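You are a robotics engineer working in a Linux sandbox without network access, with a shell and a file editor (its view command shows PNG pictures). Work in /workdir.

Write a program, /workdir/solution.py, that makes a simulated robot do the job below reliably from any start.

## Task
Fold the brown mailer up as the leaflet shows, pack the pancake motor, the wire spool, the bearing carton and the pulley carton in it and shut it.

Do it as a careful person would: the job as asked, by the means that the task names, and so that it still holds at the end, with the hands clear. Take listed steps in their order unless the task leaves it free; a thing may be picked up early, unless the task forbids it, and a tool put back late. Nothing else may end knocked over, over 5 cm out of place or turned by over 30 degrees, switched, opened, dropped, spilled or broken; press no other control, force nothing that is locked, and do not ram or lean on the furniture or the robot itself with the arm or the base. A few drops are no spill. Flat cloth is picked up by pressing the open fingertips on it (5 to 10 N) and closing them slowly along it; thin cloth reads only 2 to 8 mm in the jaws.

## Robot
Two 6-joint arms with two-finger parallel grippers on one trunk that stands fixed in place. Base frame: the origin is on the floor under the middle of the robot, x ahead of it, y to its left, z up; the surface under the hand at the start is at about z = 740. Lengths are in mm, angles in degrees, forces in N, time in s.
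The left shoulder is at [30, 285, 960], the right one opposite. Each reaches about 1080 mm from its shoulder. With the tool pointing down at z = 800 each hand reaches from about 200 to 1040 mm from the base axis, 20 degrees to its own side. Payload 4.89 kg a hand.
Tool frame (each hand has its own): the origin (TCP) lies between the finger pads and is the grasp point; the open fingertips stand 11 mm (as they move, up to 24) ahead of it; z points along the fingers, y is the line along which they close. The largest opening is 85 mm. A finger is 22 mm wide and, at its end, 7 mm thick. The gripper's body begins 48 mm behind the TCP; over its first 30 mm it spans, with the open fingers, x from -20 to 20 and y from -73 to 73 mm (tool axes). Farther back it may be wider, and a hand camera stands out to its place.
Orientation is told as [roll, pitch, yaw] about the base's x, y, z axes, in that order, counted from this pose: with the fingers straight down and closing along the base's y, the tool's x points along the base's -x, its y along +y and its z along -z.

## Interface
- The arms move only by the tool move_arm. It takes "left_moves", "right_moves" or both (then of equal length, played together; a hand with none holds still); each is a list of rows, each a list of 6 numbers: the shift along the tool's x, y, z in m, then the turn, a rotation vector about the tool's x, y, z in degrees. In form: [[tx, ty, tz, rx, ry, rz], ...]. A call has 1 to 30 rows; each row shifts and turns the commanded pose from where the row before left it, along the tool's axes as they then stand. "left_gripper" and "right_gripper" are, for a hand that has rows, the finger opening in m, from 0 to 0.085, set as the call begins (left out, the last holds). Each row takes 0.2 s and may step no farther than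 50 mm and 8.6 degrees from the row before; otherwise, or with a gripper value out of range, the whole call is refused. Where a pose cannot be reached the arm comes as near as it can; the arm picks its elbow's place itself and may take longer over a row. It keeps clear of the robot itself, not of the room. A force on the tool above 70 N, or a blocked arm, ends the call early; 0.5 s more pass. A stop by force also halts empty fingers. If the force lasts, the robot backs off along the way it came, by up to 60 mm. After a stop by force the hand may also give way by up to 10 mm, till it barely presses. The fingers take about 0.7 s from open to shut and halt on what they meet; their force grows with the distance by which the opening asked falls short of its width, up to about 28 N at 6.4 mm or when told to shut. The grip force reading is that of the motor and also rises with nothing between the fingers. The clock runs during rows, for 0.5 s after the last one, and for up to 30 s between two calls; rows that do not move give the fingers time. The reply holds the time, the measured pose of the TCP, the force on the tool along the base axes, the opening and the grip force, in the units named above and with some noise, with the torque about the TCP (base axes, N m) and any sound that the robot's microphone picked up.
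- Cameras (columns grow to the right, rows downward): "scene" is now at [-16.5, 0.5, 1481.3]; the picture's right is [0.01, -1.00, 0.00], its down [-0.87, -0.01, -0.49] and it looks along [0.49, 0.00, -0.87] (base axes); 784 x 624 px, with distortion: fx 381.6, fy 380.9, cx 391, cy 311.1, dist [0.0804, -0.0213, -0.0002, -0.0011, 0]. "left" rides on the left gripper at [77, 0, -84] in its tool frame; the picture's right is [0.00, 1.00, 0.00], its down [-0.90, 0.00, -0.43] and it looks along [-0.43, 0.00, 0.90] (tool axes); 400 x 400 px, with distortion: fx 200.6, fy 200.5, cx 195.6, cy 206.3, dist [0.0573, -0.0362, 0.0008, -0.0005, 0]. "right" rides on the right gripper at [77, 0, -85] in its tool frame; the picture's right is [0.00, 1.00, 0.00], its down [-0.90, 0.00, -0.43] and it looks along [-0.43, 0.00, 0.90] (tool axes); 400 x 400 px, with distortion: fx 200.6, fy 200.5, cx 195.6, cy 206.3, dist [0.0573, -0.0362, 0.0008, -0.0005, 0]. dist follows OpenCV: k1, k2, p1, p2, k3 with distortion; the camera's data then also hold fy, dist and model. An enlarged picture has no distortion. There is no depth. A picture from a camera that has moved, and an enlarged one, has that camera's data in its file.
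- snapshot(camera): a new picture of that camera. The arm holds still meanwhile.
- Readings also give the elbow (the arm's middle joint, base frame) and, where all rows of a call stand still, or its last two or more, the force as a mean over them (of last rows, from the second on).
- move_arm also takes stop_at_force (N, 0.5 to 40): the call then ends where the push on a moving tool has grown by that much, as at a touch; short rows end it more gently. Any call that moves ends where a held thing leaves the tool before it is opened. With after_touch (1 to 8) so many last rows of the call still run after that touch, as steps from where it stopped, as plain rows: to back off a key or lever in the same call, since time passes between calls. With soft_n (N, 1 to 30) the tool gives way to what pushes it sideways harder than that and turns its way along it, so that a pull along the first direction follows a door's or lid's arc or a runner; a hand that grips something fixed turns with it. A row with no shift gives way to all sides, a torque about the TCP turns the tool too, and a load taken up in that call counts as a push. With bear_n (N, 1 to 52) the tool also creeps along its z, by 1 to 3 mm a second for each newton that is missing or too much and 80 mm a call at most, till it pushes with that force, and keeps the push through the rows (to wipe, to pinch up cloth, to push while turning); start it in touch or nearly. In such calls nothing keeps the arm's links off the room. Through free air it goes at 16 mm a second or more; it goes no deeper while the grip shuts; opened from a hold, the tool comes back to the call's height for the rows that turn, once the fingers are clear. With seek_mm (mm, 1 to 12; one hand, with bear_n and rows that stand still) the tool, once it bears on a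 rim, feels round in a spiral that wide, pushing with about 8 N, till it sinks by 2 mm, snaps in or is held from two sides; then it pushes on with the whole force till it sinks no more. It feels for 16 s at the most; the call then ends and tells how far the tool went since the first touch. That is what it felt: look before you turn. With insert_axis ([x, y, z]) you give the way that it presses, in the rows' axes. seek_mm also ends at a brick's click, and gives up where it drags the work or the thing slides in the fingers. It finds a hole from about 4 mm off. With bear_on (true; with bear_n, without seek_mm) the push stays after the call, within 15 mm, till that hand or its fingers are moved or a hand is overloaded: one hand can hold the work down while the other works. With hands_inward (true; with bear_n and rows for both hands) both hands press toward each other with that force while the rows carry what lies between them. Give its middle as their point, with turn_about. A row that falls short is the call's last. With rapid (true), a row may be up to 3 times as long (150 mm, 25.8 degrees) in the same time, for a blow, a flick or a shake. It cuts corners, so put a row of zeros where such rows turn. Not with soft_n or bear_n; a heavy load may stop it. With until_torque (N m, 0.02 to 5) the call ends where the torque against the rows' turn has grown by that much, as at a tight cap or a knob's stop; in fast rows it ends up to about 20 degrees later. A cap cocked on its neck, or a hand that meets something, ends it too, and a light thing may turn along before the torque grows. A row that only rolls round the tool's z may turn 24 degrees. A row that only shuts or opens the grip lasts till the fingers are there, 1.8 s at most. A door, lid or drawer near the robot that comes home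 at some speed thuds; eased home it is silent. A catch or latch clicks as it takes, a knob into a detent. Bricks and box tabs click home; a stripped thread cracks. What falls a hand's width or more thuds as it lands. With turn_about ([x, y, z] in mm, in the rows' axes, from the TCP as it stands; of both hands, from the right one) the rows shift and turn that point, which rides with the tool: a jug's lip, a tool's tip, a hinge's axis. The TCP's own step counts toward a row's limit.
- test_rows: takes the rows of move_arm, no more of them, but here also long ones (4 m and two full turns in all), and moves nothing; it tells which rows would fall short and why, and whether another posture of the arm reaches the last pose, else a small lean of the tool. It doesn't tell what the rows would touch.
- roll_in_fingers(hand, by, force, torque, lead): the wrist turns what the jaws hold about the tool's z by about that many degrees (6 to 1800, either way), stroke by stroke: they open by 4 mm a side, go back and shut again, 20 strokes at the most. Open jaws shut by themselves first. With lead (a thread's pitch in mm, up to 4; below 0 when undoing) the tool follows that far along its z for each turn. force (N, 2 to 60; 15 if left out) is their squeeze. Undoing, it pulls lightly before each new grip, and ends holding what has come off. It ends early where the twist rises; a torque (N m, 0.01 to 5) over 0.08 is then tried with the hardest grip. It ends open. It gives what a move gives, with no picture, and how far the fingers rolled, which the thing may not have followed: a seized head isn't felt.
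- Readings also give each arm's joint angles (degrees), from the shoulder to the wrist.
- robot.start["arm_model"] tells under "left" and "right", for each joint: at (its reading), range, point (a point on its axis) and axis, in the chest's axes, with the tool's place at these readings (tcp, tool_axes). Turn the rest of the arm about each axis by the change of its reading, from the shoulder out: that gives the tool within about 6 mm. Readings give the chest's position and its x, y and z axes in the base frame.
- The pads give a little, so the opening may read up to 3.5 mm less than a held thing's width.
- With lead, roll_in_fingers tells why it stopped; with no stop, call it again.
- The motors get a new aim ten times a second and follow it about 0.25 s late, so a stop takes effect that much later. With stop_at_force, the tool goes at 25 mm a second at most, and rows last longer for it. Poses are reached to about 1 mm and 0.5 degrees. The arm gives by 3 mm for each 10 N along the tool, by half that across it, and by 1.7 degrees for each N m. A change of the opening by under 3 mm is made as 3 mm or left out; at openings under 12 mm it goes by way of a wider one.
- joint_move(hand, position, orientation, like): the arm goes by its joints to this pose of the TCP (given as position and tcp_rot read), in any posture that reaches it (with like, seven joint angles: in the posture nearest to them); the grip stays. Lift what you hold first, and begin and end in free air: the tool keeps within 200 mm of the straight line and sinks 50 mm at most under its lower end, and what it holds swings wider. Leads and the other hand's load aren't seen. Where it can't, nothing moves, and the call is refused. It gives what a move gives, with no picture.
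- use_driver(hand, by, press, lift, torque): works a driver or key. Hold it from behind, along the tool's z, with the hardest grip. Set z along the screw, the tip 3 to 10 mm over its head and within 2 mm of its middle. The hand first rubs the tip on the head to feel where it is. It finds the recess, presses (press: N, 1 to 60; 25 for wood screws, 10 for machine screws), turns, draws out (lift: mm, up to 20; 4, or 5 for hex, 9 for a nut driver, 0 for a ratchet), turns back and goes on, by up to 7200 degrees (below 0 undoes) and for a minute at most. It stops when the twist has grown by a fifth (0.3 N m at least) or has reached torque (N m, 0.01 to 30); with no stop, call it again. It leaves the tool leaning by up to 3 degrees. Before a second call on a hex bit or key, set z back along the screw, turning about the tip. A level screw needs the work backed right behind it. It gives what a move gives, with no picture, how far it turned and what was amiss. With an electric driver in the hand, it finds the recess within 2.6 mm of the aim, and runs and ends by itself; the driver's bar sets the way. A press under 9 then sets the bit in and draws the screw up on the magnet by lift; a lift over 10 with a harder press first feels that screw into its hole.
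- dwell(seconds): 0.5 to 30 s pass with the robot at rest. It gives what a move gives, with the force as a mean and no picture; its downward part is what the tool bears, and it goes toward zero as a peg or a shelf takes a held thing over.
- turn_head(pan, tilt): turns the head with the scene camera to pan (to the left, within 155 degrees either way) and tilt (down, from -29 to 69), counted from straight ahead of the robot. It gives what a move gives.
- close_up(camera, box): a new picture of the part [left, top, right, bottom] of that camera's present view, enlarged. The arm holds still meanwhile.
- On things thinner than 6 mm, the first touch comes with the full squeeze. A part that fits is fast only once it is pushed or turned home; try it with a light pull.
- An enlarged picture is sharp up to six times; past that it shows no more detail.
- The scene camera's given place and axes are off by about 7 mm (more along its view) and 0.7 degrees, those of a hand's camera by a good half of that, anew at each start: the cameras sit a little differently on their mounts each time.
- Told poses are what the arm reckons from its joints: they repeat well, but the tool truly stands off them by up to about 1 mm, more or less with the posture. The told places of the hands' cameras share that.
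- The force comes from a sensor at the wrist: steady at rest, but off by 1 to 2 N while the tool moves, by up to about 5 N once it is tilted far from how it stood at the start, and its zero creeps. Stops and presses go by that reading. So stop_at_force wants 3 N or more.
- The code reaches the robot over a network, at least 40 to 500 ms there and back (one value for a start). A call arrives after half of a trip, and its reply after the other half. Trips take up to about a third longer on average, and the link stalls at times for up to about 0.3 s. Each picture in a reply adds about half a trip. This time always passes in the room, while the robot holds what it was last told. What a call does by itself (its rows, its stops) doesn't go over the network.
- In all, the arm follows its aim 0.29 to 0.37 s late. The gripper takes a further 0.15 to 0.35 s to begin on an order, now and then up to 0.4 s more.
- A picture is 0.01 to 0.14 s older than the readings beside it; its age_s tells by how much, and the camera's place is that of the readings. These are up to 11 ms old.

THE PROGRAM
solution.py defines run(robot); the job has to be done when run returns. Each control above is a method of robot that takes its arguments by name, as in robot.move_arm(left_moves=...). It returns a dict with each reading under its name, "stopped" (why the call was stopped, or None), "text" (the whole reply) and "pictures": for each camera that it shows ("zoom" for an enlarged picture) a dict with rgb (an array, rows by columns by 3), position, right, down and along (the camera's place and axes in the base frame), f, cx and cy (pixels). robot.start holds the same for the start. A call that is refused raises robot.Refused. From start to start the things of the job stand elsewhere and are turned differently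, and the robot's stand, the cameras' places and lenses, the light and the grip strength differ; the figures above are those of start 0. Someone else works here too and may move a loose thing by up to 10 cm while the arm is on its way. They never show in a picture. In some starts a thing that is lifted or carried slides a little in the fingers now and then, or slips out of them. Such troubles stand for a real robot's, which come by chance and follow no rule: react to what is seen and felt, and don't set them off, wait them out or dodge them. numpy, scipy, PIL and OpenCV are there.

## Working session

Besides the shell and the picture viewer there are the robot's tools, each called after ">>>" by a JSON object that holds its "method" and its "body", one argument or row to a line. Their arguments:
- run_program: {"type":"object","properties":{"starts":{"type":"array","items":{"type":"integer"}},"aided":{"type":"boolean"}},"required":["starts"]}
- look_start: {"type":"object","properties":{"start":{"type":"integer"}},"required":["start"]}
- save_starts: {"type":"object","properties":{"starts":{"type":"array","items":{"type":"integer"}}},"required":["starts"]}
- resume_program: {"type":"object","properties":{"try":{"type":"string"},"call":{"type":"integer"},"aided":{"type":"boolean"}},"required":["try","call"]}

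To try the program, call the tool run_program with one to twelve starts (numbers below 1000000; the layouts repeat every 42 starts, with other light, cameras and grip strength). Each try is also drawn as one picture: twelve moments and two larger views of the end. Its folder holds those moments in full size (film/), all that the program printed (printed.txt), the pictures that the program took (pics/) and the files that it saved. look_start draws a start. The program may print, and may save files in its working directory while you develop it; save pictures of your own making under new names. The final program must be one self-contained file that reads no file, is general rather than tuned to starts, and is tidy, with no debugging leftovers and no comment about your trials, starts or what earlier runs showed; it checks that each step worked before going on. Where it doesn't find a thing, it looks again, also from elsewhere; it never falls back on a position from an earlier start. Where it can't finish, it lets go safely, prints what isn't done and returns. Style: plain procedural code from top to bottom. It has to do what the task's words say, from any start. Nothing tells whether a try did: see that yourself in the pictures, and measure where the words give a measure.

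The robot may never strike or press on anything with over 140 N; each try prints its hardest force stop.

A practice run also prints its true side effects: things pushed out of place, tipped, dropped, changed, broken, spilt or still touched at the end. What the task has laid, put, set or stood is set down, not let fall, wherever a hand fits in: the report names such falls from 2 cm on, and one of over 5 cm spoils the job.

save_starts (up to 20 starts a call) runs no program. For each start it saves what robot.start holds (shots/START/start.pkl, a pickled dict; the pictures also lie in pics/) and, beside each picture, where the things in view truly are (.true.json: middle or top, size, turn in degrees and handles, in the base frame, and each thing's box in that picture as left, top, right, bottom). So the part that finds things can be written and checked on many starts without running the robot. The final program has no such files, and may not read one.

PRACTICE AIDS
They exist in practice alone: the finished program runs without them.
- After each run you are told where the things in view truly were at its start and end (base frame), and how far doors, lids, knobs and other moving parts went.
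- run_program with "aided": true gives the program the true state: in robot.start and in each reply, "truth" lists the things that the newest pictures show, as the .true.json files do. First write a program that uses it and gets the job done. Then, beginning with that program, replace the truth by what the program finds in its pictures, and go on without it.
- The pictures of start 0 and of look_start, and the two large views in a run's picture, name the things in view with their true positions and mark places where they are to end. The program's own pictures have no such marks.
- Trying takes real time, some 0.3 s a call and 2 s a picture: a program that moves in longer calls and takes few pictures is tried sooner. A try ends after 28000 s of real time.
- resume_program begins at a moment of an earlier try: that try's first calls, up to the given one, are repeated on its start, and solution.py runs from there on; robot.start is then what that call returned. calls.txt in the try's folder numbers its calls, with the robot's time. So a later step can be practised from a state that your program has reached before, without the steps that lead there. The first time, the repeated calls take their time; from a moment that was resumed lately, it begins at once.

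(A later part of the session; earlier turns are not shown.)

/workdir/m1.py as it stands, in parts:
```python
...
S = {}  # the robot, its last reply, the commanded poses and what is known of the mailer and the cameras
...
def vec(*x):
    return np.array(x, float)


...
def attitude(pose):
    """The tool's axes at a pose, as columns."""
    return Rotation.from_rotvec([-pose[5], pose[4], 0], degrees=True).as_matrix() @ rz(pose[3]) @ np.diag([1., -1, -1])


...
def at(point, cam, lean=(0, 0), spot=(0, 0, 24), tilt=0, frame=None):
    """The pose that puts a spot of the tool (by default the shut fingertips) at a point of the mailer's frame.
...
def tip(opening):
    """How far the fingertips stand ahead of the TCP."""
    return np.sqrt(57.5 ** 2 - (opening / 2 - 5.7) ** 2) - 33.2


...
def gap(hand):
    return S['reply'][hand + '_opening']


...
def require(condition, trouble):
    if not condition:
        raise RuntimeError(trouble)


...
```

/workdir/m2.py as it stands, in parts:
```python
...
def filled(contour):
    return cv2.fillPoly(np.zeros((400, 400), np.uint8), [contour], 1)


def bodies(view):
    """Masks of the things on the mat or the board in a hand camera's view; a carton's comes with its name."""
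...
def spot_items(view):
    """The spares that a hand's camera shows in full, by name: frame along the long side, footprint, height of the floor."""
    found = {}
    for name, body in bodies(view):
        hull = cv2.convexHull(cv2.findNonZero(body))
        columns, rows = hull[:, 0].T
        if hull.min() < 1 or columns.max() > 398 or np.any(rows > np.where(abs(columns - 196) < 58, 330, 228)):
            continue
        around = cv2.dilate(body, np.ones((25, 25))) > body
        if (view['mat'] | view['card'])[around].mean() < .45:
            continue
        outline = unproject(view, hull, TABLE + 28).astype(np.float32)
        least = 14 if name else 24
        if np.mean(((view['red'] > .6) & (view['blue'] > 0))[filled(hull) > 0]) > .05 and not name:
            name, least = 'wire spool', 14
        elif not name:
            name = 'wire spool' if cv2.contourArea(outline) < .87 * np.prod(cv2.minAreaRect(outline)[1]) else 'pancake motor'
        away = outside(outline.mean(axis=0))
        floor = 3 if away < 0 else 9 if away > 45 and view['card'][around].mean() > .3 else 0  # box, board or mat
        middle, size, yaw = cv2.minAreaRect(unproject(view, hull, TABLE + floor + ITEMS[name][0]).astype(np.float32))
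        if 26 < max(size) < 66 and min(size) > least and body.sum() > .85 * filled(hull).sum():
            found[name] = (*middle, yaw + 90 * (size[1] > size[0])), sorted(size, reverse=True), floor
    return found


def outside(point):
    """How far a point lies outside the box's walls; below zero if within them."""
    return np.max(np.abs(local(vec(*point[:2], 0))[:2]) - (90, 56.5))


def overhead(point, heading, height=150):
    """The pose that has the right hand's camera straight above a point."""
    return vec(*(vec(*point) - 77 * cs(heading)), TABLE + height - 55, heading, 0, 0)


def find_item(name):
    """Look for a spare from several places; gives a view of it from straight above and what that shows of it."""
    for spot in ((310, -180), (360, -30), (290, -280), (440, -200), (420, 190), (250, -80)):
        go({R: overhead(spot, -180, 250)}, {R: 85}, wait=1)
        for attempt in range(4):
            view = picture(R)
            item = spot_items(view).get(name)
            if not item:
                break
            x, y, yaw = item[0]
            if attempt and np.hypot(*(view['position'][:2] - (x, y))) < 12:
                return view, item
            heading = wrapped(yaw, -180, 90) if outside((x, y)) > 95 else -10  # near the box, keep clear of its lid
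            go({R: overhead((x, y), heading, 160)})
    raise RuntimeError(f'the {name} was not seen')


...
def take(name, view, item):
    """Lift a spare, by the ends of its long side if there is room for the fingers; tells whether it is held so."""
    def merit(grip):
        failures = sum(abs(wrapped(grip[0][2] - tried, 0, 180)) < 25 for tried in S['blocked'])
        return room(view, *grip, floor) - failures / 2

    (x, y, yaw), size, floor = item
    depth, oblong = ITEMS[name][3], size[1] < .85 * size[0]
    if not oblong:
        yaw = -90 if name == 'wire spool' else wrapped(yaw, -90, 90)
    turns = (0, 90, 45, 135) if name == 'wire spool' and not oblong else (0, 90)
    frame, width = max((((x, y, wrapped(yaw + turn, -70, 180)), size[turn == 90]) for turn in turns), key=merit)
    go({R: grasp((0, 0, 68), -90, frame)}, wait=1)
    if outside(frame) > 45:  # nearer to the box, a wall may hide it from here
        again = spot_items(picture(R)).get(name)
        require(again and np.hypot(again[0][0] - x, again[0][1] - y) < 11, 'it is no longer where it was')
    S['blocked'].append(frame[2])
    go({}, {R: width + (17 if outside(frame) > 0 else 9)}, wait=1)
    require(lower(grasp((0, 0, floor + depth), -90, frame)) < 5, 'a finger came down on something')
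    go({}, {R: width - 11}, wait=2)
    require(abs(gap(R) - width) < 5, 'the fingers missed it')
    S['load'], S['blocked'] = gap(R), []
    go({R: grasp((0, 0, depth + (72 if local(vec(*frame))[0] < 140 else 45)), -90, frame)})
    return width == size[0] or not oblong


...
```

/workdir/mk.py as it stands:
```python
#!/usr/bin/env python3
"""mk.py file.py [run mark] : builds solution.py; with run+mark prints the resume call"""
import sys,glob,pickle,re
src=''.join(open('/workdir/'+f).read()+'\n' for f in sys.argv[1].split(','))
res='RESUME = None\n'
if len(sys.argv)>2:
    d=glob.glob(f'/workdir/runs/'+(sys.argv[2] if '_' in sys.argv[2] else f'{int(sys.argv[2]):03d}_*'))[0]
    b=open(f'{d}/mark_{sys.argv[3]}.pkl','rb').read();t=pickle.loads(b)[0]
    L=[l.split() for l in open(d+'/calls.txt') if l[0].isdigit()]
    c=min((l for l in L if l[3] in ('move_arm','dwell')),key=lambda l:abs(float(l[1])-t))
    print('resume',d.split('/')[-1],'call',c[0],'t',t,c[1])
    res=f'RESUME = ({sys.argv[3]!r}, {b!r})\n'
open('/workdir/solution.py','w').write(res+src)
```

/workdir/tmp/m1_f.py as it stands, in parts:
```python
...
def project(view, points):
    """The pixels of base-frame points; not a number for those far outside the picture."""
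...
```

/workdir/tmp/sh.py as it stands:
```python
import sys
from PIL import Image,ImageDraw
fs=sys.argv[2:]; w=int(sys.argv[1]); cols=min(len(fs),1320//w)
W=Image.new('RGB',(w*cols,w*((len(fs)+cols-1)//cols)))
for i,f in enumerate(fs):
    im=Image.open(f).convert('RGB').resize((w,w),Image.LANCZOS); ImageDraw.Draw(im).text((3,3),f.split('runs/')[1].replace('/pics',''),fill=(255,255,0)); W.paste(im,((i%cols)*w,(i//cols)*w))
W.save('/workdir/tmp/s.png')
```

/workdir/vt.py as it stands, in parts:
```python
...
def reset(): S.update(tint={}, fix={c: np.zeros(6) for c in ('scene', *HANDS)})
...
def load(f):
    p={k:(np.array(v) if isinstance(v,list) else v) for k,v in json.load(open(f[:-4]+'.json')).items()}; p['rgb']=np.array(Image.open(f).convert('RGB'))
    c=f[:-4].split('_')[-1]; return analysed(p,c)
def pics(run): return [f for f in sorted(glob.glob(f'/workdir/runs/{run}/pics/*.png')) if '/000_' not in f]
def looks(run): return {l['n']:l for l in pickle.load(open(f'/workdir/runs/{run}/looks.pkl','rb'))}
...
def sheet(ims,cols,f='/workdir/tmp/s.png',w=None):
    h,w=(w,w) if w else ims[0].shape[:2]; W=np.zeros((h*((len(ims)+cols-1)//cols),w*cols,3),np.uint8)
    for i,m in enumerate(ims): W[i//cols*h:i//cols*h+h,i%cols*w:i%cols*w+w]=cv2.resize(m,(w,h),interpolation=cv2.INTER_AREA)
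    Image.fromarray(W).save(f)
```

View /workdir/tmp/a.png

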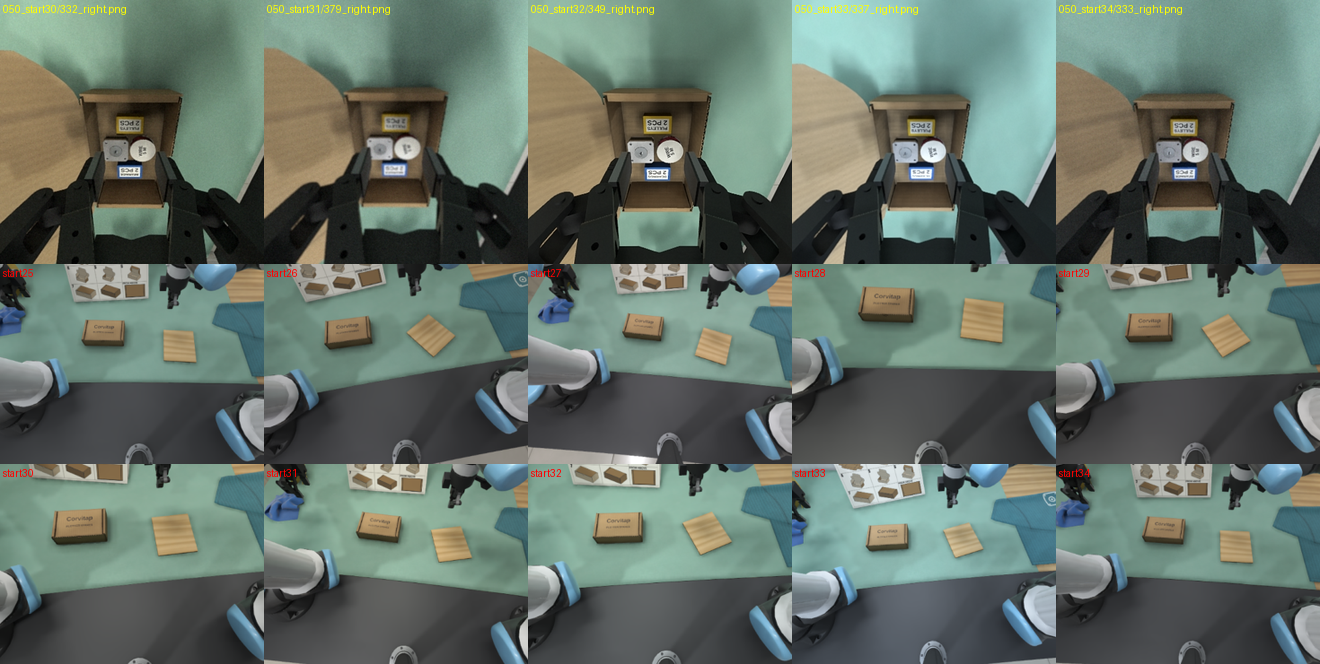

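```bash
cd /workdir && ls runs/050_start31/pics | grep png | awk -F_ '$1>345 && $1<380' | tr '\n' ' '; python3 tmp/sh.py 220 runs/048_start28/pics/{307,323}_right.png runs/050_start31/pics/{264,280}_right.png runs/050_start32/pics/{260,276}_right.png $(ls runs/050_start31/pics/*.png | awk -F/ '{n=$NF+0} n>345 && n<372' | head -6)
```

```text
347_left.png 356_right.png 361_right.png 363_right.png 365_right.png 367_right.png 374_left.png 379_right.png 
```

View /workdir/tmp/s.png

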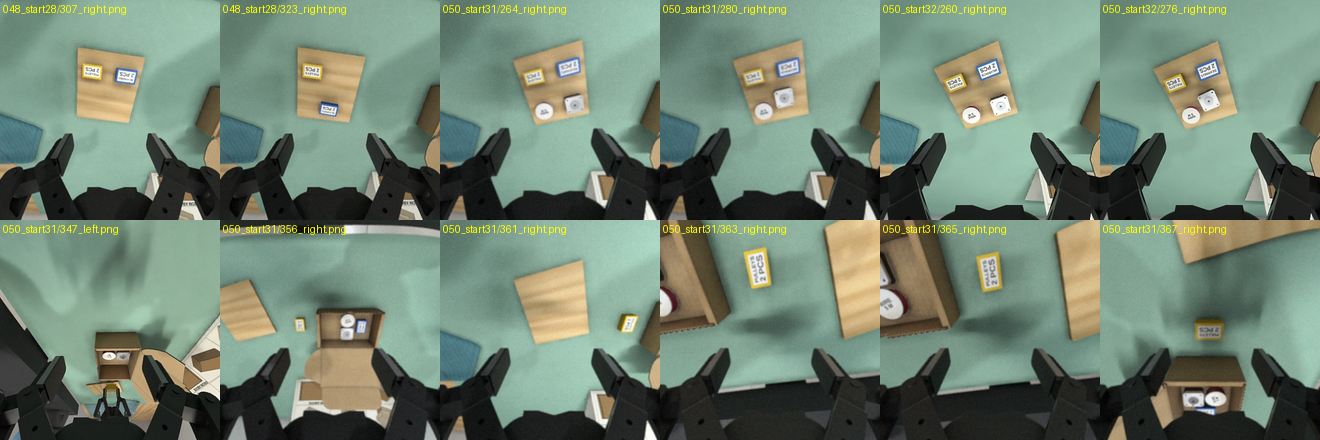

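```bash
cd /workdir && cat > inj2.py <<'E'
# dev: lays each spare once on its side on the mat
SIDEWAYS={'pm','ws','bc','pc'}
UNTIL='wingL'
_go=go
def go(paths,grip=None,**k):
    p=paths.get(R)
    if S.get('step') in SIDEWAYS and S['load'] and isinstance(p,list) and len(p)==3 and sys._getframe(1).f_code.co_name=='pack':
        SIDEWAYS.discard(S['step'])
        q=lambda w,l: at((185,20,w),-180,(0,l),spot=(0,0,tip(45)))
        _go({R:[q(90,0),q(90,66),q(29,66)]}); _go({},{R:gap(R)+12},wait=3); _go({R:S['cmd'][R]-vec(*attitude(S['cmd'][R])[:,2],0,0,0)*50},step=12); _go({R:q(140,30)},{R:20})
        raise RuntimeError('it slipped from the fingers')
    _go(paths,grip,**k)
import sys
E
grep -E " (pm|ws|bc|pc) " runs/044_start16/moves.txt | awk '{print $2, $0}' | grep -o "^[a-z]* \|r\[.* o[0-9.]* " | paste - - | awk '{print $1,$NF}' | uniq | tr '\n' ';'; echo; ./mk.py m1.py,m2.py,dev.py,inj2.py 044_start16 pm
```

```text
pm o39.9;pm o85.0;pm o59.1;pm o42.0;pm o49.3;ws o49.3;ws o85.0;ws o61.2;ws o43.0;ws o50.0;bc o50.0;bc o84.7;bc o62.6;bc o45.8;bc o52.5;bc o52.8;pc o52.8;pc o85.0;pc o60.5;pc o42.0;pc o48.6;
resume 044_start16 call 225 t 404.2 404.2
```

>>> {"method": "resume_program", "body": {
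  "try": "044_start16",
  "call": 225,
  "aided": true
}}

```text
start 16: the program ran to its end; ended at 570 s after 127 calls; force stops 0; side effects: none; picture: runs/051_start16/film.png
truly, at the start (base frame, mm): brown mailer middle [319.0, 134.0, 741.0], turned -84.0 degrees; pancake motor middle [409.0, -129.0, 764.0], turned -80.0 degrees; brown mailer inside top [323.0, 134.0, 743.0], turned -84.0 degrees; wire spool middle [423.0, -204.0, 758.0], turned -80.0 degrees; bearing carton middle [327.0, -144.0, 758.0], turned -80.0 degrees; pulley carton middle [340.0, -219.0, 759.0], turned -80.0 degrees; brown mailer tuck flap middle [567.0, 161.0, 741.0], turned to -0.0 degrees (shut 90.0, open 0.0); brown mailer lid middle [487.0, 152.0, 741.0], turned to -0.0 degrees (shut 90.0, open 0.0); brown mailer right lid wing middle [499.0, 50.0, 741.0], turned to 0.0 degrees (shut 90.0, open 0.0); mailer leaflet middle [789.0, 166.0, 873.0], turned -94.0 degrees; brown mailer left lid wing middle [477.0, 255.0, 741.0], turned to 0.0 degrees (shut 90.0, open 0.0); brown mailer back wall middle [404.0, 143.0, 741.0], turned to -0.0 degrees (shut 90.0, open 0.0); brown mailer right back ear middle [415.0, 29.0, 741.0], turned to 0.0 degrees (shut 90.0, open 0.0); brown mailer left back ear middle [390.0, 257.0, 741.0], turned to 0.0 degrees (shut 90.0, open 0.0); brown mailer right outer wall middle [332.0, 12.0, 741.0], turned to -0.0 degrees (shut 90.0, open 0.0); brown mailer right wall top middle [335.0, -20.0, 741.0], turned to 0.0 degrees (shut 90.0, open 0.0)
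truly, at the end (base frame, mm): brown mailer middle [414.0, 194.0, 741.0], turned -85.0 degrees; pancake motor middle [438.0, -30.0, 761.0], turned -179.0 degrees; brown mailer inside top [418.0, 194.0, 743.0], turned -85.0 degrees; wire spool middle [423.0, -204.0, 758.0], turned -80.0 degrees; bearing carton middle [327.0, -144.0, 758.0], turned -80.0 degrees; pulley carton middle [340.0, -219.0, 759.0], turned -80.0 degrees; brown mailer left lid wing middle [497.0, 305.0, 843.0], turned to 0.2 degrees (shut 90.0, open 0.0); spares board middle [375.0, -174.0, 744.0], turned -80.0 degrees; brown mailer left wall top middle [406.0, 284.0, 799.0], turned to 93.7 degrees (shut 90.0, open 0.0); brown mailer left outer wall middle [405.0, 287.0, 771.0], turned to 89.5 degrees (shut 90.0, open 0.0); brown mailer left inner wall middle [406.0, 280.0, 771.0], turned to 85.6 degrees (shut 90.0, open 0.0); brown mailer right lid wing middle [515.0, 99.0, 843.0], turned to 1.0 degrees (shut 90.0, open 0.0); brown mailer tuck flap middle [552.0, 206.0, 907.0], turned to 10.3 degrees (shut 90.0, open 0.0); brown mailer right wall top middle [422.0, 104.0, 799.0], turned to 92.5 degrees (shut 90.0, open 0.0); brown mailer lid middle [505.0, 202.0, 842.0], turned to -38.7 degrees (shut 90.0, open 0.0); brown mailer right outer wall middle [422.0, 101.0, 771.0], turned to 89.5 degrees (shut 90.0, open 0.0)
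truly, parts that move: brown mailer tuck flap turns from 90 (shut) to 0 (open) degrees: -0 at the start, -0 to 10.3 on the way, 10.3 at the end; brown mailer lid turns from 90 (shut) to 0 (open) degrees: -0 at the start, -38.9 to -0 on the way, -38.7 at the end; brown mailer right lid wing turns from 90 (shut) to 0 (open) degrees: 0 at the start, 0 to 1 on the way, 1 at the end; brown mailer left lid wing turns from 90 (shut) to 0 (open) degrees: 0 at the start, 0 to 0.2 on the way, 0.2 at the end; brown mailer back wall turns from 90 (shut) to 0 (open) degrees: -0 at the start, -0 to 89.3 on the way, 89.3 at the end; brown mailer right back ear turns from 90 (shut) to 0 (open) degrees: 0 at the start, 0 to 89.5 on the way, 89.5 at the end; brown mailer left back ear turns from 90 (shut) to 0 (open) degrees: 0 at the start, 0 to 89.5 on the way, 89.5 at the end; brown mailer right outer wall turns from 90 (shut) to 0 (open) degrees: -0 at the start, -0 to 89.5 on the way, 89.5 at the end
Trying to pack the pancake motor: it slipped from the fingers.
Trying to pack the pancake motor: the pancake motor was not seen.
Trying to pack the pancake motor: the pancake motor was not seen.
Trying to pack the pancake motor: the pancake motor was not seen.
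Trying to pack the pancake motor: the pancake motor was not seen.
Not done: pack the pancake motor; pack the wire spool; pack the bearing carton; pack the pulley carton; fold the left wing in; fold the right wing in; fold the tuck flap; lower the lid; tuck the lid in.
```

```bash
cd /workdir; sed -n 1,24p runs/051_start16/log.txt | cut -c1-150; ls runs/051_start16/pics | grep png | tail -n +1 | awk -F_ '$1>265' | head -16 | tr '\n' ' '; cat tmp/spt.py; cat vt.py | head -40
```

```text
== resume 404
== pm 404
  spot#1 [43.6 42.8]f9e[-3.  -3.3 -0.4]
  spot#2 [41.8 41.3]f9e[ 1.2 -1.   0. ]
  spot#3 [40.8 40.8]f9e[-3.6 -1.8  0.5]
  look#4 q0.86 d[-0.5 -0.4 -0.3] err[-1.5 -0.5  0.1] front=90 back=88 lid=-36 tuck=9
  FAIL it slipped from the fingers ['pack:939']
== let 430
== see 442
  look#6 q0.93 d[2.5 0.  0.3] err[ 1.  -0.5  0.4] front=86/90 back=89 lid=-38/-39 tuck=9/10
== pm 449
  spot#7
  spot#8 [39.8 26.5]f0e[ 2.8  2.9 -0.4]
  spot#9
  spot#10
  spot#11 [40.3 32.3]f0e[ 0.2 10.   0.3]
  spot#12
  spot#13
  spot#14
  FAIL the pancake motor was not seen ['pack:929']
== let 467
== see 474
  look#16 q0.98 d[-5.8 23.6  4.8] err[ 0.2 -0.9  0.2] front=87/90 back=89 lid=-37/-39 tuck=9/10
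== pm 481
268_right.png 270_right.png 272_right.png 278_left.png 284_scene.png 291_right.png 297_right.png 299_right.png 301_right.png 303_right.png 305_right.png 307_right.png 309_right.png 311_right.png 312_scene.png 318_right.png import sys,re
exec(open('/workdir/vt.py').read())
def truth(run):
    s=int(run.split('start')[1]); d=json.load(open(f'/workdir/shots/{s}/pics/000_scene.true.json'))
    return {t['name']:t for t in (d if isinstance(d,list) else d['things'])}
AB={'wire spool':'WS','bearing carton':'BC','pancake motor':'PM','pulley carton':'PC'}
for run in sys.argv[1:]:
    T=truth(run); LK=looks(run) if not run.startswith('032') else {0:dict(fix={c:np.zeros(6) for c in ('scene',L,R)},box=dict(x=400,y=200,yaw=-90))}; P=pics(run); print(run)
    for n in [int(m) for m in re.findall(r'spot#(\d+)',open(f'/workdir/runs/{run}/log.txt').read())]:
        l=LK[max([k for k in LK if k<=n] or [min(LK)])]; S.update(fix=l['fix'],box=dict(l['box']))
        v=load(P[n-1]); f=spot_items(v); s=f' {n} h{v["position"][2]-740:.0f}'
        for k,(fr,size,floor) in f.items():
            t=T[k]; e=vec(fr[0]-t['centre'][0],fr[1]-t['centre'][1],0 if k=='wire spool' else wrapped(fr[2]-t['yaw'],0,90))
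            s+=f' {AB[k]}{size[0]:.0f}x{size[1]:.0f}f{floor}' +(f'({e[0]:.0f},{e[1]:.0f},{e[2]:.0f})' if np.hypot(*e[:2])<60 else f'@{local(vec(*fr))[:2].round()}')
        print(s)
import json,glob,time,sys,pickle
exec(open('/workdir/m1.py').read()); exec(open('/workdir/m2.py').read())
np.set_printoptions(suppress=True, precision=1, linewidth=200)
from PIL import Image
def reset(): S.update(tint={}, fix={c: np.zeros(6) for c in ('scene', *HANDS)})
reset()
def load(f):
    p={k:(np.array(v) if isinstance(v,list) else v) for k,v in json.load(open(f[:-4]+'.json')).items()}; p['rgb']=np.array(Image.open(f).convert('RGB'))
    c=f[:-4].split('_')[-1]; return analysed(p,c)
def pics(run): return [f for f in sorted(glob.glob(f'/workdir/runs/{run}/pics/*.png')) if '/000_' not in f]
def looks(run): return {l['n']:l for l in pickle.load(open(f'/workdir/runs/{run}/looks.pkl','rb'))}
def replay(run,n):
    l=looks(run)[n]; S.update(fix=l['fix'],box=dict(l['prior']),spread=l['spread']); return load(pics(run)[n-1]),l
def overlay(v,state,k=2,reach=2.5):
    im=cv2.resize(v['rgb'],None,fx=k,fy=k,interpolation=cv2.INTER_CUBIC)
    b=cv2.resize(silhouette(v,state),None,fx=k,fy=k,interpolation=cv2.INTER_NEAREST)
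    im[(cv2.dilate(b,np.ones((3,3),np.uint8))>b)]=(0,0,255)
    pts,ow,edge,n,_=outline_matches(v,state,reach)
    for p in edge: cv2.circle(im,tuple(np.round((p+.5)*k-.5).astype(int).tolist()),1,(255,0,0),-1)
    return im
def sheet(ims,cols,f='/workdir/tmp/s.png',w=None):
    h,w=(w,w) if w else ims[0].shape[:2]; W=np.zeros((h*((len(ims)+cols-1)//cols),w*cols,3),np.uint8)
    for i,m in enumerate(ims): W[i//cols*h:i//cols*h+h,i%cols*w:i%cols*w+w]=cv2.resize(m,(w,h),interpolation=cv2.INTER_AREA)
    Image.fromarray(W).save(f)
```

```bash
cd /workdir && cat > tmp/side.py <<'E'
exec(open('/workdir/vt.py').read())
run='051_start16'; LK=looks(run); P=pics(run); l=LK[6]; S.update(fix=l['fix'],box=dict(l['box']))
ims=[];ms=[]
for n in (7,8,9,11):
    v=load(P[n-1]); c=project(v,vec(438,-30,761)).astype(int); a=slice(max(c[1]-60,0),max(c[1]-60,0)+120),slice(max(c[0]-60,0),max(c[0]-60,0)+120)
    m=np.zeros((400,400,3),np.uint8); m[v['mat']]=(0,110,0); m[v['card']]=(130,80,0); m[v['light']<=.25]=(0,0,120)
    for k,(name,b) in enumerate(bodies(v)): m[b>0]=[(255,255,255),(255,0,0),(255,255,0),(0,255,255),(255,0,255)][k%5]
    ims.append(cv2.resize(v['rgb'][a],(300,300),interpolation=cv2.INTER_CUBIC)); ms.append(cv2.resize(m[a],(300,300),interpolation=cv2.INTER_NEAREST))
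    print(n,P[n-1][-14:],c,[round(float(v[k][c[1],c[0]]),2) for k in ('light','red','blue')], {k:vec(*s[1]) for k,s in spot_items(v).items()})
sheet(ims+ms,4)
E
python3 tmp/side.py; grep -n "pm " runs/051_start16/moves.txt | sed -n 8,40p | cut -c1-60 | head -0; grep -E "^(45[0-9]|46[0-9])" runs/051_start16/moves.txt | sed 's/|l[^|]*//' | cut -c1-110
```

```text
7 /297_right.png [300 209] [0.69, 0.1, 0.03] {'bearing carton': array([45.6, 29.6]), 'pulley carton': array([43.2, 29.9]), 'wire spool': array([44.1, 43.5])}
8 /299_right.png [196 175] [0.68, 0.22, 0.12] {'bearing carton': array([49.6, 31.8]), 'pulley carton': array([51.4, 30.7]), 'pancake motor': array([39.8, 26.5]), 'wire spool': array([46.2, 43.1])}
9 /301_right.png [194 106] [0.86, 0.22, 0.12] {'wire spool': array([44.2, 32.8])}
11 /305_right.png [344 109] [0.79, 0.11, 0.05] {'pancake motor': array([40.3, 32.3]), 'wire spool': array([43.9, 43.7])}
451.1 pm move |r[200.  -20.5 162.1] F[ 0.7 -1.1  0.1] o85.0 RT=92 LT=94 RO=90 RFE=90 RI=87 LO=90 RBE=90 LI=86 
452.8 pm move |r[349.1 -34.9 183.3] F[-0.9 -0.9 -0.9] o85.0 LT=94 LO=90 LI=86 lid=-39 front=90 back=89 tuck=10
454.6 pm move |r[200.   15.5 182.6] F[ 0.8 -0.8  0.9] o85.0 LT=94 RT=92 LO=90 LI=86 RO=90 RBE=90 RI=87 RFE=90 
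456.0 pm move |r[196.4  96.1  93.5] F[ 0.3 -1.7  0.4] o85.0 RBE=90 RT=92 RO=90 RI=87 LT=94 RFE=90 LO=90 LI=86 
458.4 pm move |r[448.5 -56.  183.5] F[-0.2  0.  -1.1] o85.0 LT=94 LO=90 LI=86 lid=-39 front=90 back=89 tuck=10
460.2 pm move |r[370.2  94.  183.5] F[ 0.4 -0.6 -0.1] o85.0 LT=94 LO=90 LI=86 lid=-39 front=90 back=89 tuck=10
462.0 pm move |r[188.   93.3  93.7] F[ 0.4 -1.1  0. ] o85.0 RBE=90 RT=92 RO=90 RI=87 LT=94 RFE=90 LO=90 lid=-3
464.2 pm move |r[-20.5  77.  183.2] F[ 0.3 -0.5 -0.3] o85.0 tuck=10 lid=-39 LT=94 back=89 LO=90 LI=86 RT=92 RB
466.8 pm move |r[249.1 -94.6 184.1] F[ 0.5 -0.7  0. ] o85.0 LT=94 LO=90 LI=86 lid=-39 tuck=10 front=90 back=89
468.6 let move |r[249.  -94.5 184. ] F[ 0.6 -0.7  0.1] o85.0 LT=94 RT=92 RFE=90 LO=90 LI=86 RO=90 RI=87 tuck=1
```

View /workdir/tmp/s.png

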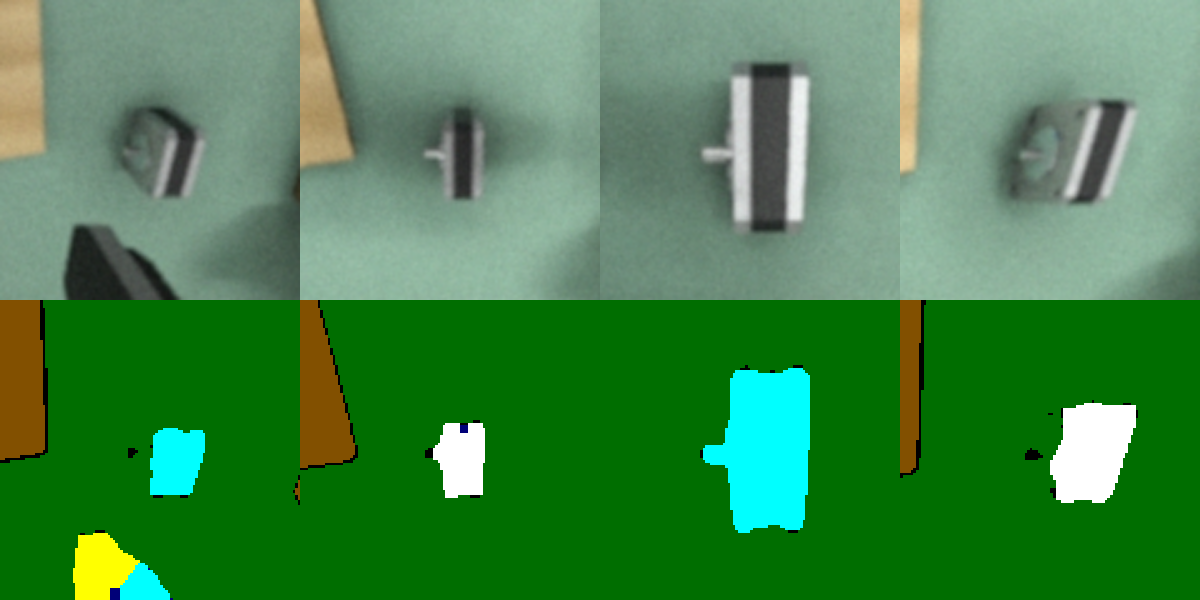

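```bash
cd /workdir && cat > tmp/spall.py <<'E'
import sys,re,os
src=sys.argv[1]
exec(open('/workdir/vt.py').read()); exec(open(src).read())
out={}
for d in sorted(glob.glob('/workdir/runs/04[2-7]_*')+glob.glob('/workdir/runs/051_*')):
    run=os.path.basename(d)
    if not os.path.exists(d+'/log.txt'): continue
    LK=looks(run); P=pics(run); reset()
    for n in [int(m) for m in re.findall(r'spot#(\d+)',open(d+'/log.txt').read())]:
        l=LK[max([k for k in LK if k<=n] or [min(LK)])]; S.update(fix=l['fix'],box=dict(l['box']))
        out[run,n]={k:(np.round(v[0][:2]).tolist(),np.round(v[1]).tolist()) for k,v in spot_items(load(P[n-1])).items()}
pickle.dump(out,open(sys.argv[2],'wb')); print(len(out))
E
cp m2.py tmp/m2_v2.py; cp m1.py tmp/m1_v2.py; python3 - <<'E'
s=open('m2.py').read()
a=s[s.index("        least = 14 if name else 24\n"):s.index("        away = outside(")]
b="""        if not name:  # the spool shows its red wire, or else is round
            wire = np.mean(((view['red'] > .6) & (view['blue'] > 0))[filled(hull) > 0]) > .05
            round_ = .7 < cv2.contourArea(outline) / (np.pi * cv2.minEnclosingCircle(outline)[1] ** 2) > .83
            name = 'wire spool' if wire or round_ else 'pancake motor'
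"""
b="""        if not name:  # the spool shows its red wire, or else is round
            wire = np.mean(((view['red'] > .6) & (view['blue'] > 0))[filled(hull) > 0]) > .05
            short, long = sorted(cv2.minAreaRect(outline)[1])
            disc = short > .85 * long and cv2.contourArea(outline) < .87 * short * long
            name = 'wire spool' if wire or disc else 'pancake motor'
"""
s=s.replace(a,b)
a="min(size) > least and"; assert a in s; s=s.replace(a,"min(size) > 14 and")
a="""        go({R: overhead(spot, -180, 250)}, {R: 85}, wait=1)
"""
b="""        high = overhead(spot, -180, 250)
        go({R: [vec(*S['cmd'][R][:2], high[2], *S['cmd'][R][3:]), high]}, {R: 85}, wait=1)
"""
assert a in s; s=s.replace(a,b)
a="if outside((x, y)) > 95 else"; assert a in s; s=s.replace(a,"if outside((x, y)) > 120 else")
a="""    go({}, {R: width - 11}, wait=2)
    require(abs(gap(R) - width) < 5, 'the fingers missed it')
"""
b="""    go({}, {R: .6 * width}, wait=2)
    require(.75 * width < gap(R) < width + 5, 'the fingers missed it')  # standing on its side, it looks larger
"""
assert a in s; s=s.replace(a,b)
open('m2.py','w').write(s)
E
python3 tmp/spall.py tmp/m2_v2.py tmp/o2.pkl & python3 tmp/spall.py m2.py tmp/o3.pkl; wait; cat > tmp/cmp.py <<'E'
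import pickle
a,b=[pickle.load(open(f'/workdir/tmp/{f}.pkl','rb')) for f in ('o2','o3')]
for k in a:
    d={n.split()[1][:4]+n[0]:(a[k].get(n),b[k].get(n)) for n in {*a[k],*b[k]} if a[k].get(n)!=b[k].get(n)}
    if d: print(k,str(d).replace('.0',''))
E
python3 tmp/cmp.py
```

```text
289
289
('043_start6', 41) {'motop': (([404, -127], [43, 43]), ([317, -193], [31, 14]))}
('046_start16', 36) {'motop': (([445, 162], [43, 42]), ([416, 108], [30, 21]))}
('047_start16', 38) {'motop': (None, ([445, 163], [43, 35]))}
('047_start16', 39) {'motop': (None, ([398, 137], [42, 32])), 'spoow': (([397, 135], [44, 34]), None)}
('047_start16', 42) {'motop': (None, ([399, 136], [44, 32])), 'spoow': (([398, 134], [46, 33]), None)}
('047_start16', 43) {'motop': (None, ([398, 137], [42, 33])), 'spoow': (([397, 135], [45, 35]), None)}
('047_start16', 47) {'motop': (None, ([398, 130], [46, 38])), 'spoow': (([399, 136], [47, 39]), None)}
('047_start16', 48) {'motop': (None, ([398, 137], [42, 32])), 'spoow': (([397, 135], [44, 34]), None)}
('047_start16', 51) {'motop': (None, ([399, 136], [44, 33])), 'spoow': (([398, 134], [45, 34]), None)}
('047_start16', 52) {'motop': (None, ([398, 137], [42, 34])), 'spoow': (([397, 135], [45, 35]), None)}
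('047_start16', 56) {'motop': (None, ([398, 130], [45, 39])), 'spoow': (([399, 136], [47, 40]), None)}
('047_start16', 57) {'motop': (None, ([398, 137], [42, 32])), 'spoow': (([397, 135], [44, 34]), None)}
('047_start16', 60) {'motop': (None, ([399, 136], [44, 32])), 'spoow': (([398, 134], [46, 33]), None)}
('047_start16', 61) {'motop': (None, ([397, 137], [42, 33])), 'spoow': (([397, 135], [44, 35]), None)}
('047_start16', 69) {'motop': (None, ([397, 130], [45, 38])), 'spoow': (([399, 136], [47, 39]), None)}
('047_start16', 70) {'motop': (None, ([445, 167], [42, 32])), 'spoow': (([447, 170], [44, 34]), None)}
('047_start16', 74) {'motop': (None, ([397, 129], [45, 38])), 'spoow': (([398, 135], [47, 39]), None)}
('047_start16', 75) {'motop': (None, ([444, 166], [42, 32])), 'spoow': (([446, 169], [44, 34]), None)}
('047_start16', 79) {'motop': (None, ([398, 127], [47, 38])), 'spoow': (([399, 132], [49, 39]), None)}
('047_start16', 80) {'motop': (None, ([444, 165], [42, 32])), 'spoow': (([445, 168], [44, 34]), None)}
('051_start16', 7) {'motop': (None, ([442, -19], [42, 29]))}
('051_start16', 9) {'motop': (None, ([439, -29], [42, 31])), 'spoow': (([439, -29], [44, 33]), None)}
('051_start16', 10) {'motop': (None, ([331, -133], [33, 21]))}
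('051_start16', 12) {'motop': (None, ([439, -29], [42, 30])), 'spoow': (([439, -30], [45, 32]), None)}
('051_start16', 14) {'motop': (None, ([332, -148], [35, 19])), 'spoow': (([451, -23], [44, 29]), None)}
('051_start16', 17) {'motop': (None, ([442, -19], [41, 28]))}
('051_start16', 19) {'motop': (None, ([439, -29], [42, 31])), 'spoow': (([439, -29], [45, 33]), None)}
('051_start16', 22) {'motop': (None, ([439, -29], [43, 30])), 'spoow': (([439, -30], [45, 32]), None)}
('051_start16', 24) {'motop': (None, ([332, -148], [36, 21])), 'spoow': (([452, -24], [42, 31]), None)}
('051_start16', 27) {'motop': (None, ([442, -20], [42, 30]))}
('051_start16', 29) {'motop': (None, ([439, -29], [43, 31])), 'spoow': (([439, -29], [45, 33]), None)}
('051_start16', 32) {'motop': (None, ([439, -29], [43, 29])), 'spoow': (([439, -29], [45, 31]), None)}
('051_start16', 34) {'motop': (None, ([332, -148], [35, 20])), 'spoow': (([452, -24], [44, 29]), None)}
('051_start16', 37) {'motop': (None, ([442, -20], [42, 30]))}
('051_start16', 39) {'motop': (None, ([439, -29], [42, 31])), 'spoow': (([438, -29], [44, 33]), None)}
('051_start16', 42) {'motop': (None, ([439, -29], [43, 29])), 'spoow': (([439, -29], [45, 31]), None)}
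('051_start16', 44) {'motop': (None, ([332, -147], [37, 22])), 'spoow': (([451, -23], [44, 29]), None)}
```

```bash
cd /workdir && python3 - <<'E'
s=open('m2.py').read()
a=s[s.index("        if not name:  # the spool shows"):s.index("        away = outside(")]
b="""        least = 14 if name else 24
        if np.mean(((view['red'] > .6) & (view['blue'] > 0))[filled(hull) > 0]) > .05 and not name:
            name, least = 'wire spool', 14
        elif not name:
            square = cv2.contourArea(outline) > .87 * np.prod(cv2.minAreaRect(outline)[1])
            dark, bright = np.percentile(view['light'][body > 0], (25, 90))  # the motor's side has a black band
            name = 'pancake motor' if square or dark < .5 * bright else 'wire spool'
"""
s=s.replace(a,b).replace("min(size) > 14 and","min(size) > least and")
open('m2.py','w').write(s)
open('tmp/m2_dbg.py','w').write(s.replace("""            found[name] = (*middle,""","""            if least==24 and not square: print('F',name[0],round(float(dark/bright),2),int(min(size)/max(size)*10))
            found[name] = (*middle,"""))
E
python3 tmp/spall.py tmp/m2_dbg.py tmp/o3.pkl | grep ^F | awk '{printf "%s %.1f\n",$2,$3}' | sort | uniq -c | tr '\n' ';'; echo; python3 tmp/cmp.py | cut -c1-140
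```

```text
      4 p 0.3;      4 p 0.4;      7 p 0.5;      1 w 0.5;      6 w 0.7;     58 w 0.8;     61 w 0.9;
('051_start16', 7) {'motop': (None, ([442, -19], [42, 29]))}
('051_start16', 9) {'motop': (None, ([439, -29], [42, 31])), 'spoow': (([439, -29], [44, 33]), None)}
('051_start16', 12) {'motop': (None, ([439, -29], [42, 30])), 'spoow': (([439, -30], [45, 32]), None)}
('051_start16', 14) {'spoow': (([451, -23], [44, 29]), None), 'motop': (None, ([444, -25], [43, 28]))}
('051_start16', 17) {'motop': (None, ([442, -19], [41, 28]))}
('051_start16', 19) {'motop': (None, ([439, -29], [42, 31])), 'spoow': (([439, -29], [45, 33]), None)}
('051_start16', 22) {'motop': (None, ([439, -29], [43, 30])), 'spoow': (([439, -30], [45, 32]), None)}
('051_start16', 24) {'spoow': (([452, -24], [42, 31]), None), 'motop': (None, ([445, -26], [40, 30]))}
('051_start16', 27) {'motop': (None, ([442, -20], [42, 30]))}
('051_start16', 29) {'motop': (None, ([439, -29], [43, 31])), 'spoow': (([439, -29], [45, 33]), None)}
('051_start16', 32) {'motop': (None, ([439, -29], [43, 29])), 'spoow': (([439, -29], [45, 31]), None)}
('051_start16', 34) {'spoow': (([452, -24], [44, 29]), None), 'motop': (None, ([445, -26], [42, 28]))}
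('051_start16', 39) {'motop': (None, ([439, -29], [42, 31])), 'spoow': (([438, -29], [44, 33]), None)}
('051_start16', 42) {'motop': (None, ([439, -29], [43, 29])), 'spoow': (([439, -29], [45, 31]), None)}
('051_start16', 44) {'spoow': (([451, -23], [44, 29]), None), 'motop': (None, ([445, -25], [43, 28]))}
```

```bash
cd /workdir && sed -i 's/dark < .5 \* bright/dark < .6 * bright/' m2.py && python3 tmp/spall.py m2.py tmp/o3.pkl && python3 tmp/cmp.py | grep -v 051_start16; sed -i "/^UNTIL/d" inj2.py; ./mk.py m1.py,m2.py,dev.py,inj2.py 044_start16 pm
```

```text
289
resume 044_start16 call 225 t 404.2 404.2
```

>>> {"method": "resume_program", "body": {
  "try": "044_start16",
  "call": 225,
  "aided": true
}}

```text
start 16: the program ran to its end; ended at 542 s after 91 calls; force stops 0; side effects: none; picture: runs/052_start16/film.png
truly, at the start (base frame, mm): brown mailer middle [319.0, 134.0, 741.0], turned -84.0 degrees; pancake motor middle [409.0, -129.0, 764.0], turned -80.0 degrees; brown mailer inside top [323.0, 134.0, 743.0], turned -84.0 degrees; wire spool middle [423.0, -204.0, 758.0], turned -80.0 degrees; bearing carton middle [327.0, -144.0, 758.0], turned -80.0 degrees; pulley carton middle [340.0, -219.0, 759.0], turned -80.0 degrees; brown mailer tuck flap middle [567.0, 161.0, 741.0], turned to -0.0 degrees (shut 90.0, open 0.0); brown mailer lid middle [487.0, 152.0, 741.0], turned to -0.0 degrees (shut 90.0, open 0.0); brown mailer right lid wing middle [499.0, 50.0, 741.0], turned to 0.0 degrees (shut 90.0, open 0.0); mailer leaflet middle [789.0, 166.0, 873.0], turned -94.0 degrees; brown mailer left lid wing middle [477.0, 255.0, 741.0], turned to 0.0 degrees (shut 90.0, open 0.0); brown mailer back wall middle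 [404.0, 143.0, 741.0], turned to -0.0 degrees (shut 90.0, open 0.0); brown mailer right back ear middle [415.0, 29.0, 741.0], turned to 0.0 degrees (shut 90.0, open 0.0); brown mailer left back ear middle [390.0, 257.0, 741.0], turned to 0.0 degrees (shut 90.0, open 0.0); brown mailer right outer wall middle [332.0, 12.0, 741.0], turned to -0.0 degrees (shut 90.0, open 0.0); brown mailer right wall top middle [335.0, -20.0, 741.0], turned to 0.0 degrees (shut 90.0, open 0.0)
truly, at the end (base frame, mm): brown mailer middle [419.0, 170.0, 741.0], turned -90.0 degrees; pancake motor middle [439.0, -29.0, 761.0], turned 180.0 degrees; brown mailer inside top [423.0, 170.0, 743.0], turned -90.0 degrees; wire spool middle [423.0, -204.0, 758.0], turned -80.0 degrees; bearing carton middle [327.0, -144.0, 758.0], turned -80.0 degrees; pulley carton middle [340.0, -219.0, 759.0], turned -80.0 degrees; brown mailer left lid wing middle [512.0, 274.0, 843.0], turned to 0.2 degrees (shut 90.0, open 0.0); spares board middle [375.0, -174.0, 744.0], turned -80.0 degrees; brown mailer right lid wing middle [513.0, 67.0, 843.0], turned to 0.6 degrees (shut 90.0, open 0.0); brown mailer left wall top middle [419.0, 260.0, 799.0], turned to 93.7 degrees (shut 90.0, open 0.0); brown mailer right wall top middle [420.0, 80.0, 799.0], turned to 92.5 degrees (shut 90.0, open 0.0); brown mailer left outer wall middle [419.0, 264.0, 771.0], turned to 89.5 degrees (shut 90.0, open 0.0); brown mailer left inner wall middle [419.0, 257.0, 771.0], turned to 85.6 degrees (shut 90.0, open 0.0); brown mailer right outer wall middle [420.0, 77.0, 771.0], turned to 89.5 degrees (shut 90.0, open 0.0); brown mailer right back ear middle [452.0, 80.0, 769.0], turned to 89.5 degrees (shut 90.0, open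 0.0); brown mailer right inner wall middle [420.0, 84.0, 771.0], turned to 86.8 degrees (shut 90.0, open 0.0)
truly, parts that move: brown mailer tuck flap turns from 90 (shut) to 0 (open) degrees: -0 at the start, -0 to 10.3 on the way, 10.3 at the end; brown mailer lid turns from 90 (shut) to 0 (open) degrees: -0 at the start, -38.9 to -0 on the way, -38.9 at the end; brown mailer right lid wing turns from 90 (shut) to 0 (open) degrees: 0 at the start, 0 to 0.6 on the way, 0.6 at the end; brown mailer left lid wing turns from 90 (shut) to 0 (open) degrees: 0 at the start, 0 to 0.2 on the way, 0.2 at the end; brown mailer back wall turns from 90 (shut) to 0 (open) degrees: -0 at the start, -0 to 89.2 on the way, 89.2 at the end; brown mailer right back ear turns from 90 (shut) to 0 (open) degrees: 0 at the start, 0 to 89.5 on the way, 89.5 at the end; brown mailer left back ear turns from 90 (shut) to 0 (open) degrees: 0 at the start, 0 to 0 on the way, 0 at the end; brown mailer right outer wall turns from 90 (shut) to 0 (open) degrees: -0 at the start, -0 to 89.5 on the way, 89.5 at the end
Trying to pack the pancake motor: it slipped from the fingers.
Trying to pack the pancake motor: it is no longer where it was.
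Trying to pack the pancake motor: it is no longer where it was.
Trying to pack the pancake motor: it is no longer where it was.
Trying to pack the pancake motor: it is no longer where it was.
Not done: pack the pancake motor; pack the wire spool; pack the bearing carton; pack the pulley carton; fold the left wing in; fold the right wing in; fold the tuck flap; lower the lid; tuck the lid in.
```

```bash
cd /workdir && sed -n 11,17p runs/052_start16/log.txt | cut -c1-150; cat > tmp/side.py <<'E'
exec(open('/workdir/vt.py').read())
run=sys.argv[1]; LK=looks(run); P=pics(run)
pt=vec(*eval(sys.argv[3])); ims=[];ms=[]
for n in eval(sys.argv[2]):
    l=LK[max(k for k in LK if k<=n)]; S.update(fix=l['fix'],box=dict(l['box']))
    v=load(P[n-1]); c=project(v,pt).astype(int); a=slice(max(c[1]-60,0),max(c[1]-60,0)+120),slice(max(c[0]-60,0),max(c[0]-60,0)+120)
    m=np.zeros((400,400,3),np.uint8); m[v['mat']]=(0,110,0); m[v['card']]=(130,80,0); m[v['light']<=.25]=(0,0,120)
    for k,(name,b) in enumerate(bodies(v)): m[b>0]=[(255,255,255),(255,0,0),(255,255,0),(0,255,255),(255,0,255)][k%5]
    ims.append(cv2.resize(v['rgb'][a],(240,240),interpolation=cv2.INTER_CUBIC)); ms.append(cv2.resize(m[a],(240,240),interpolation=cv2.INTER_NEAREST))
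    print(n,P[n-1][-14:],c,{k:(vec(*s[0]),vec(*s[1])) for k,s in spot_items(v).items()})
sheet([np.hstack([a,b]) for a,b in zip(ims,ms)],2)
E
python3 tmp/side.py 052_start16 '(8,9)' '(439,-29,761)'
```

```text
== pm 449
  spot#7 [41.9 30.8]f0e[5.  9.3 1.1]
  spot#8 [42.8 28.9]f0e[ 0.2  0.8 -0.5]
  spot#9
  FAIL it is no longer where it was ['pack:937', 'take:903']
== let 461
== see 467
8 /299_right.png [209 113] {'pancake motor': (array([439.2, -28.2, 179.5]), array([42.8, 28.9]))}
9 /301_right.png [196 207] {}
```

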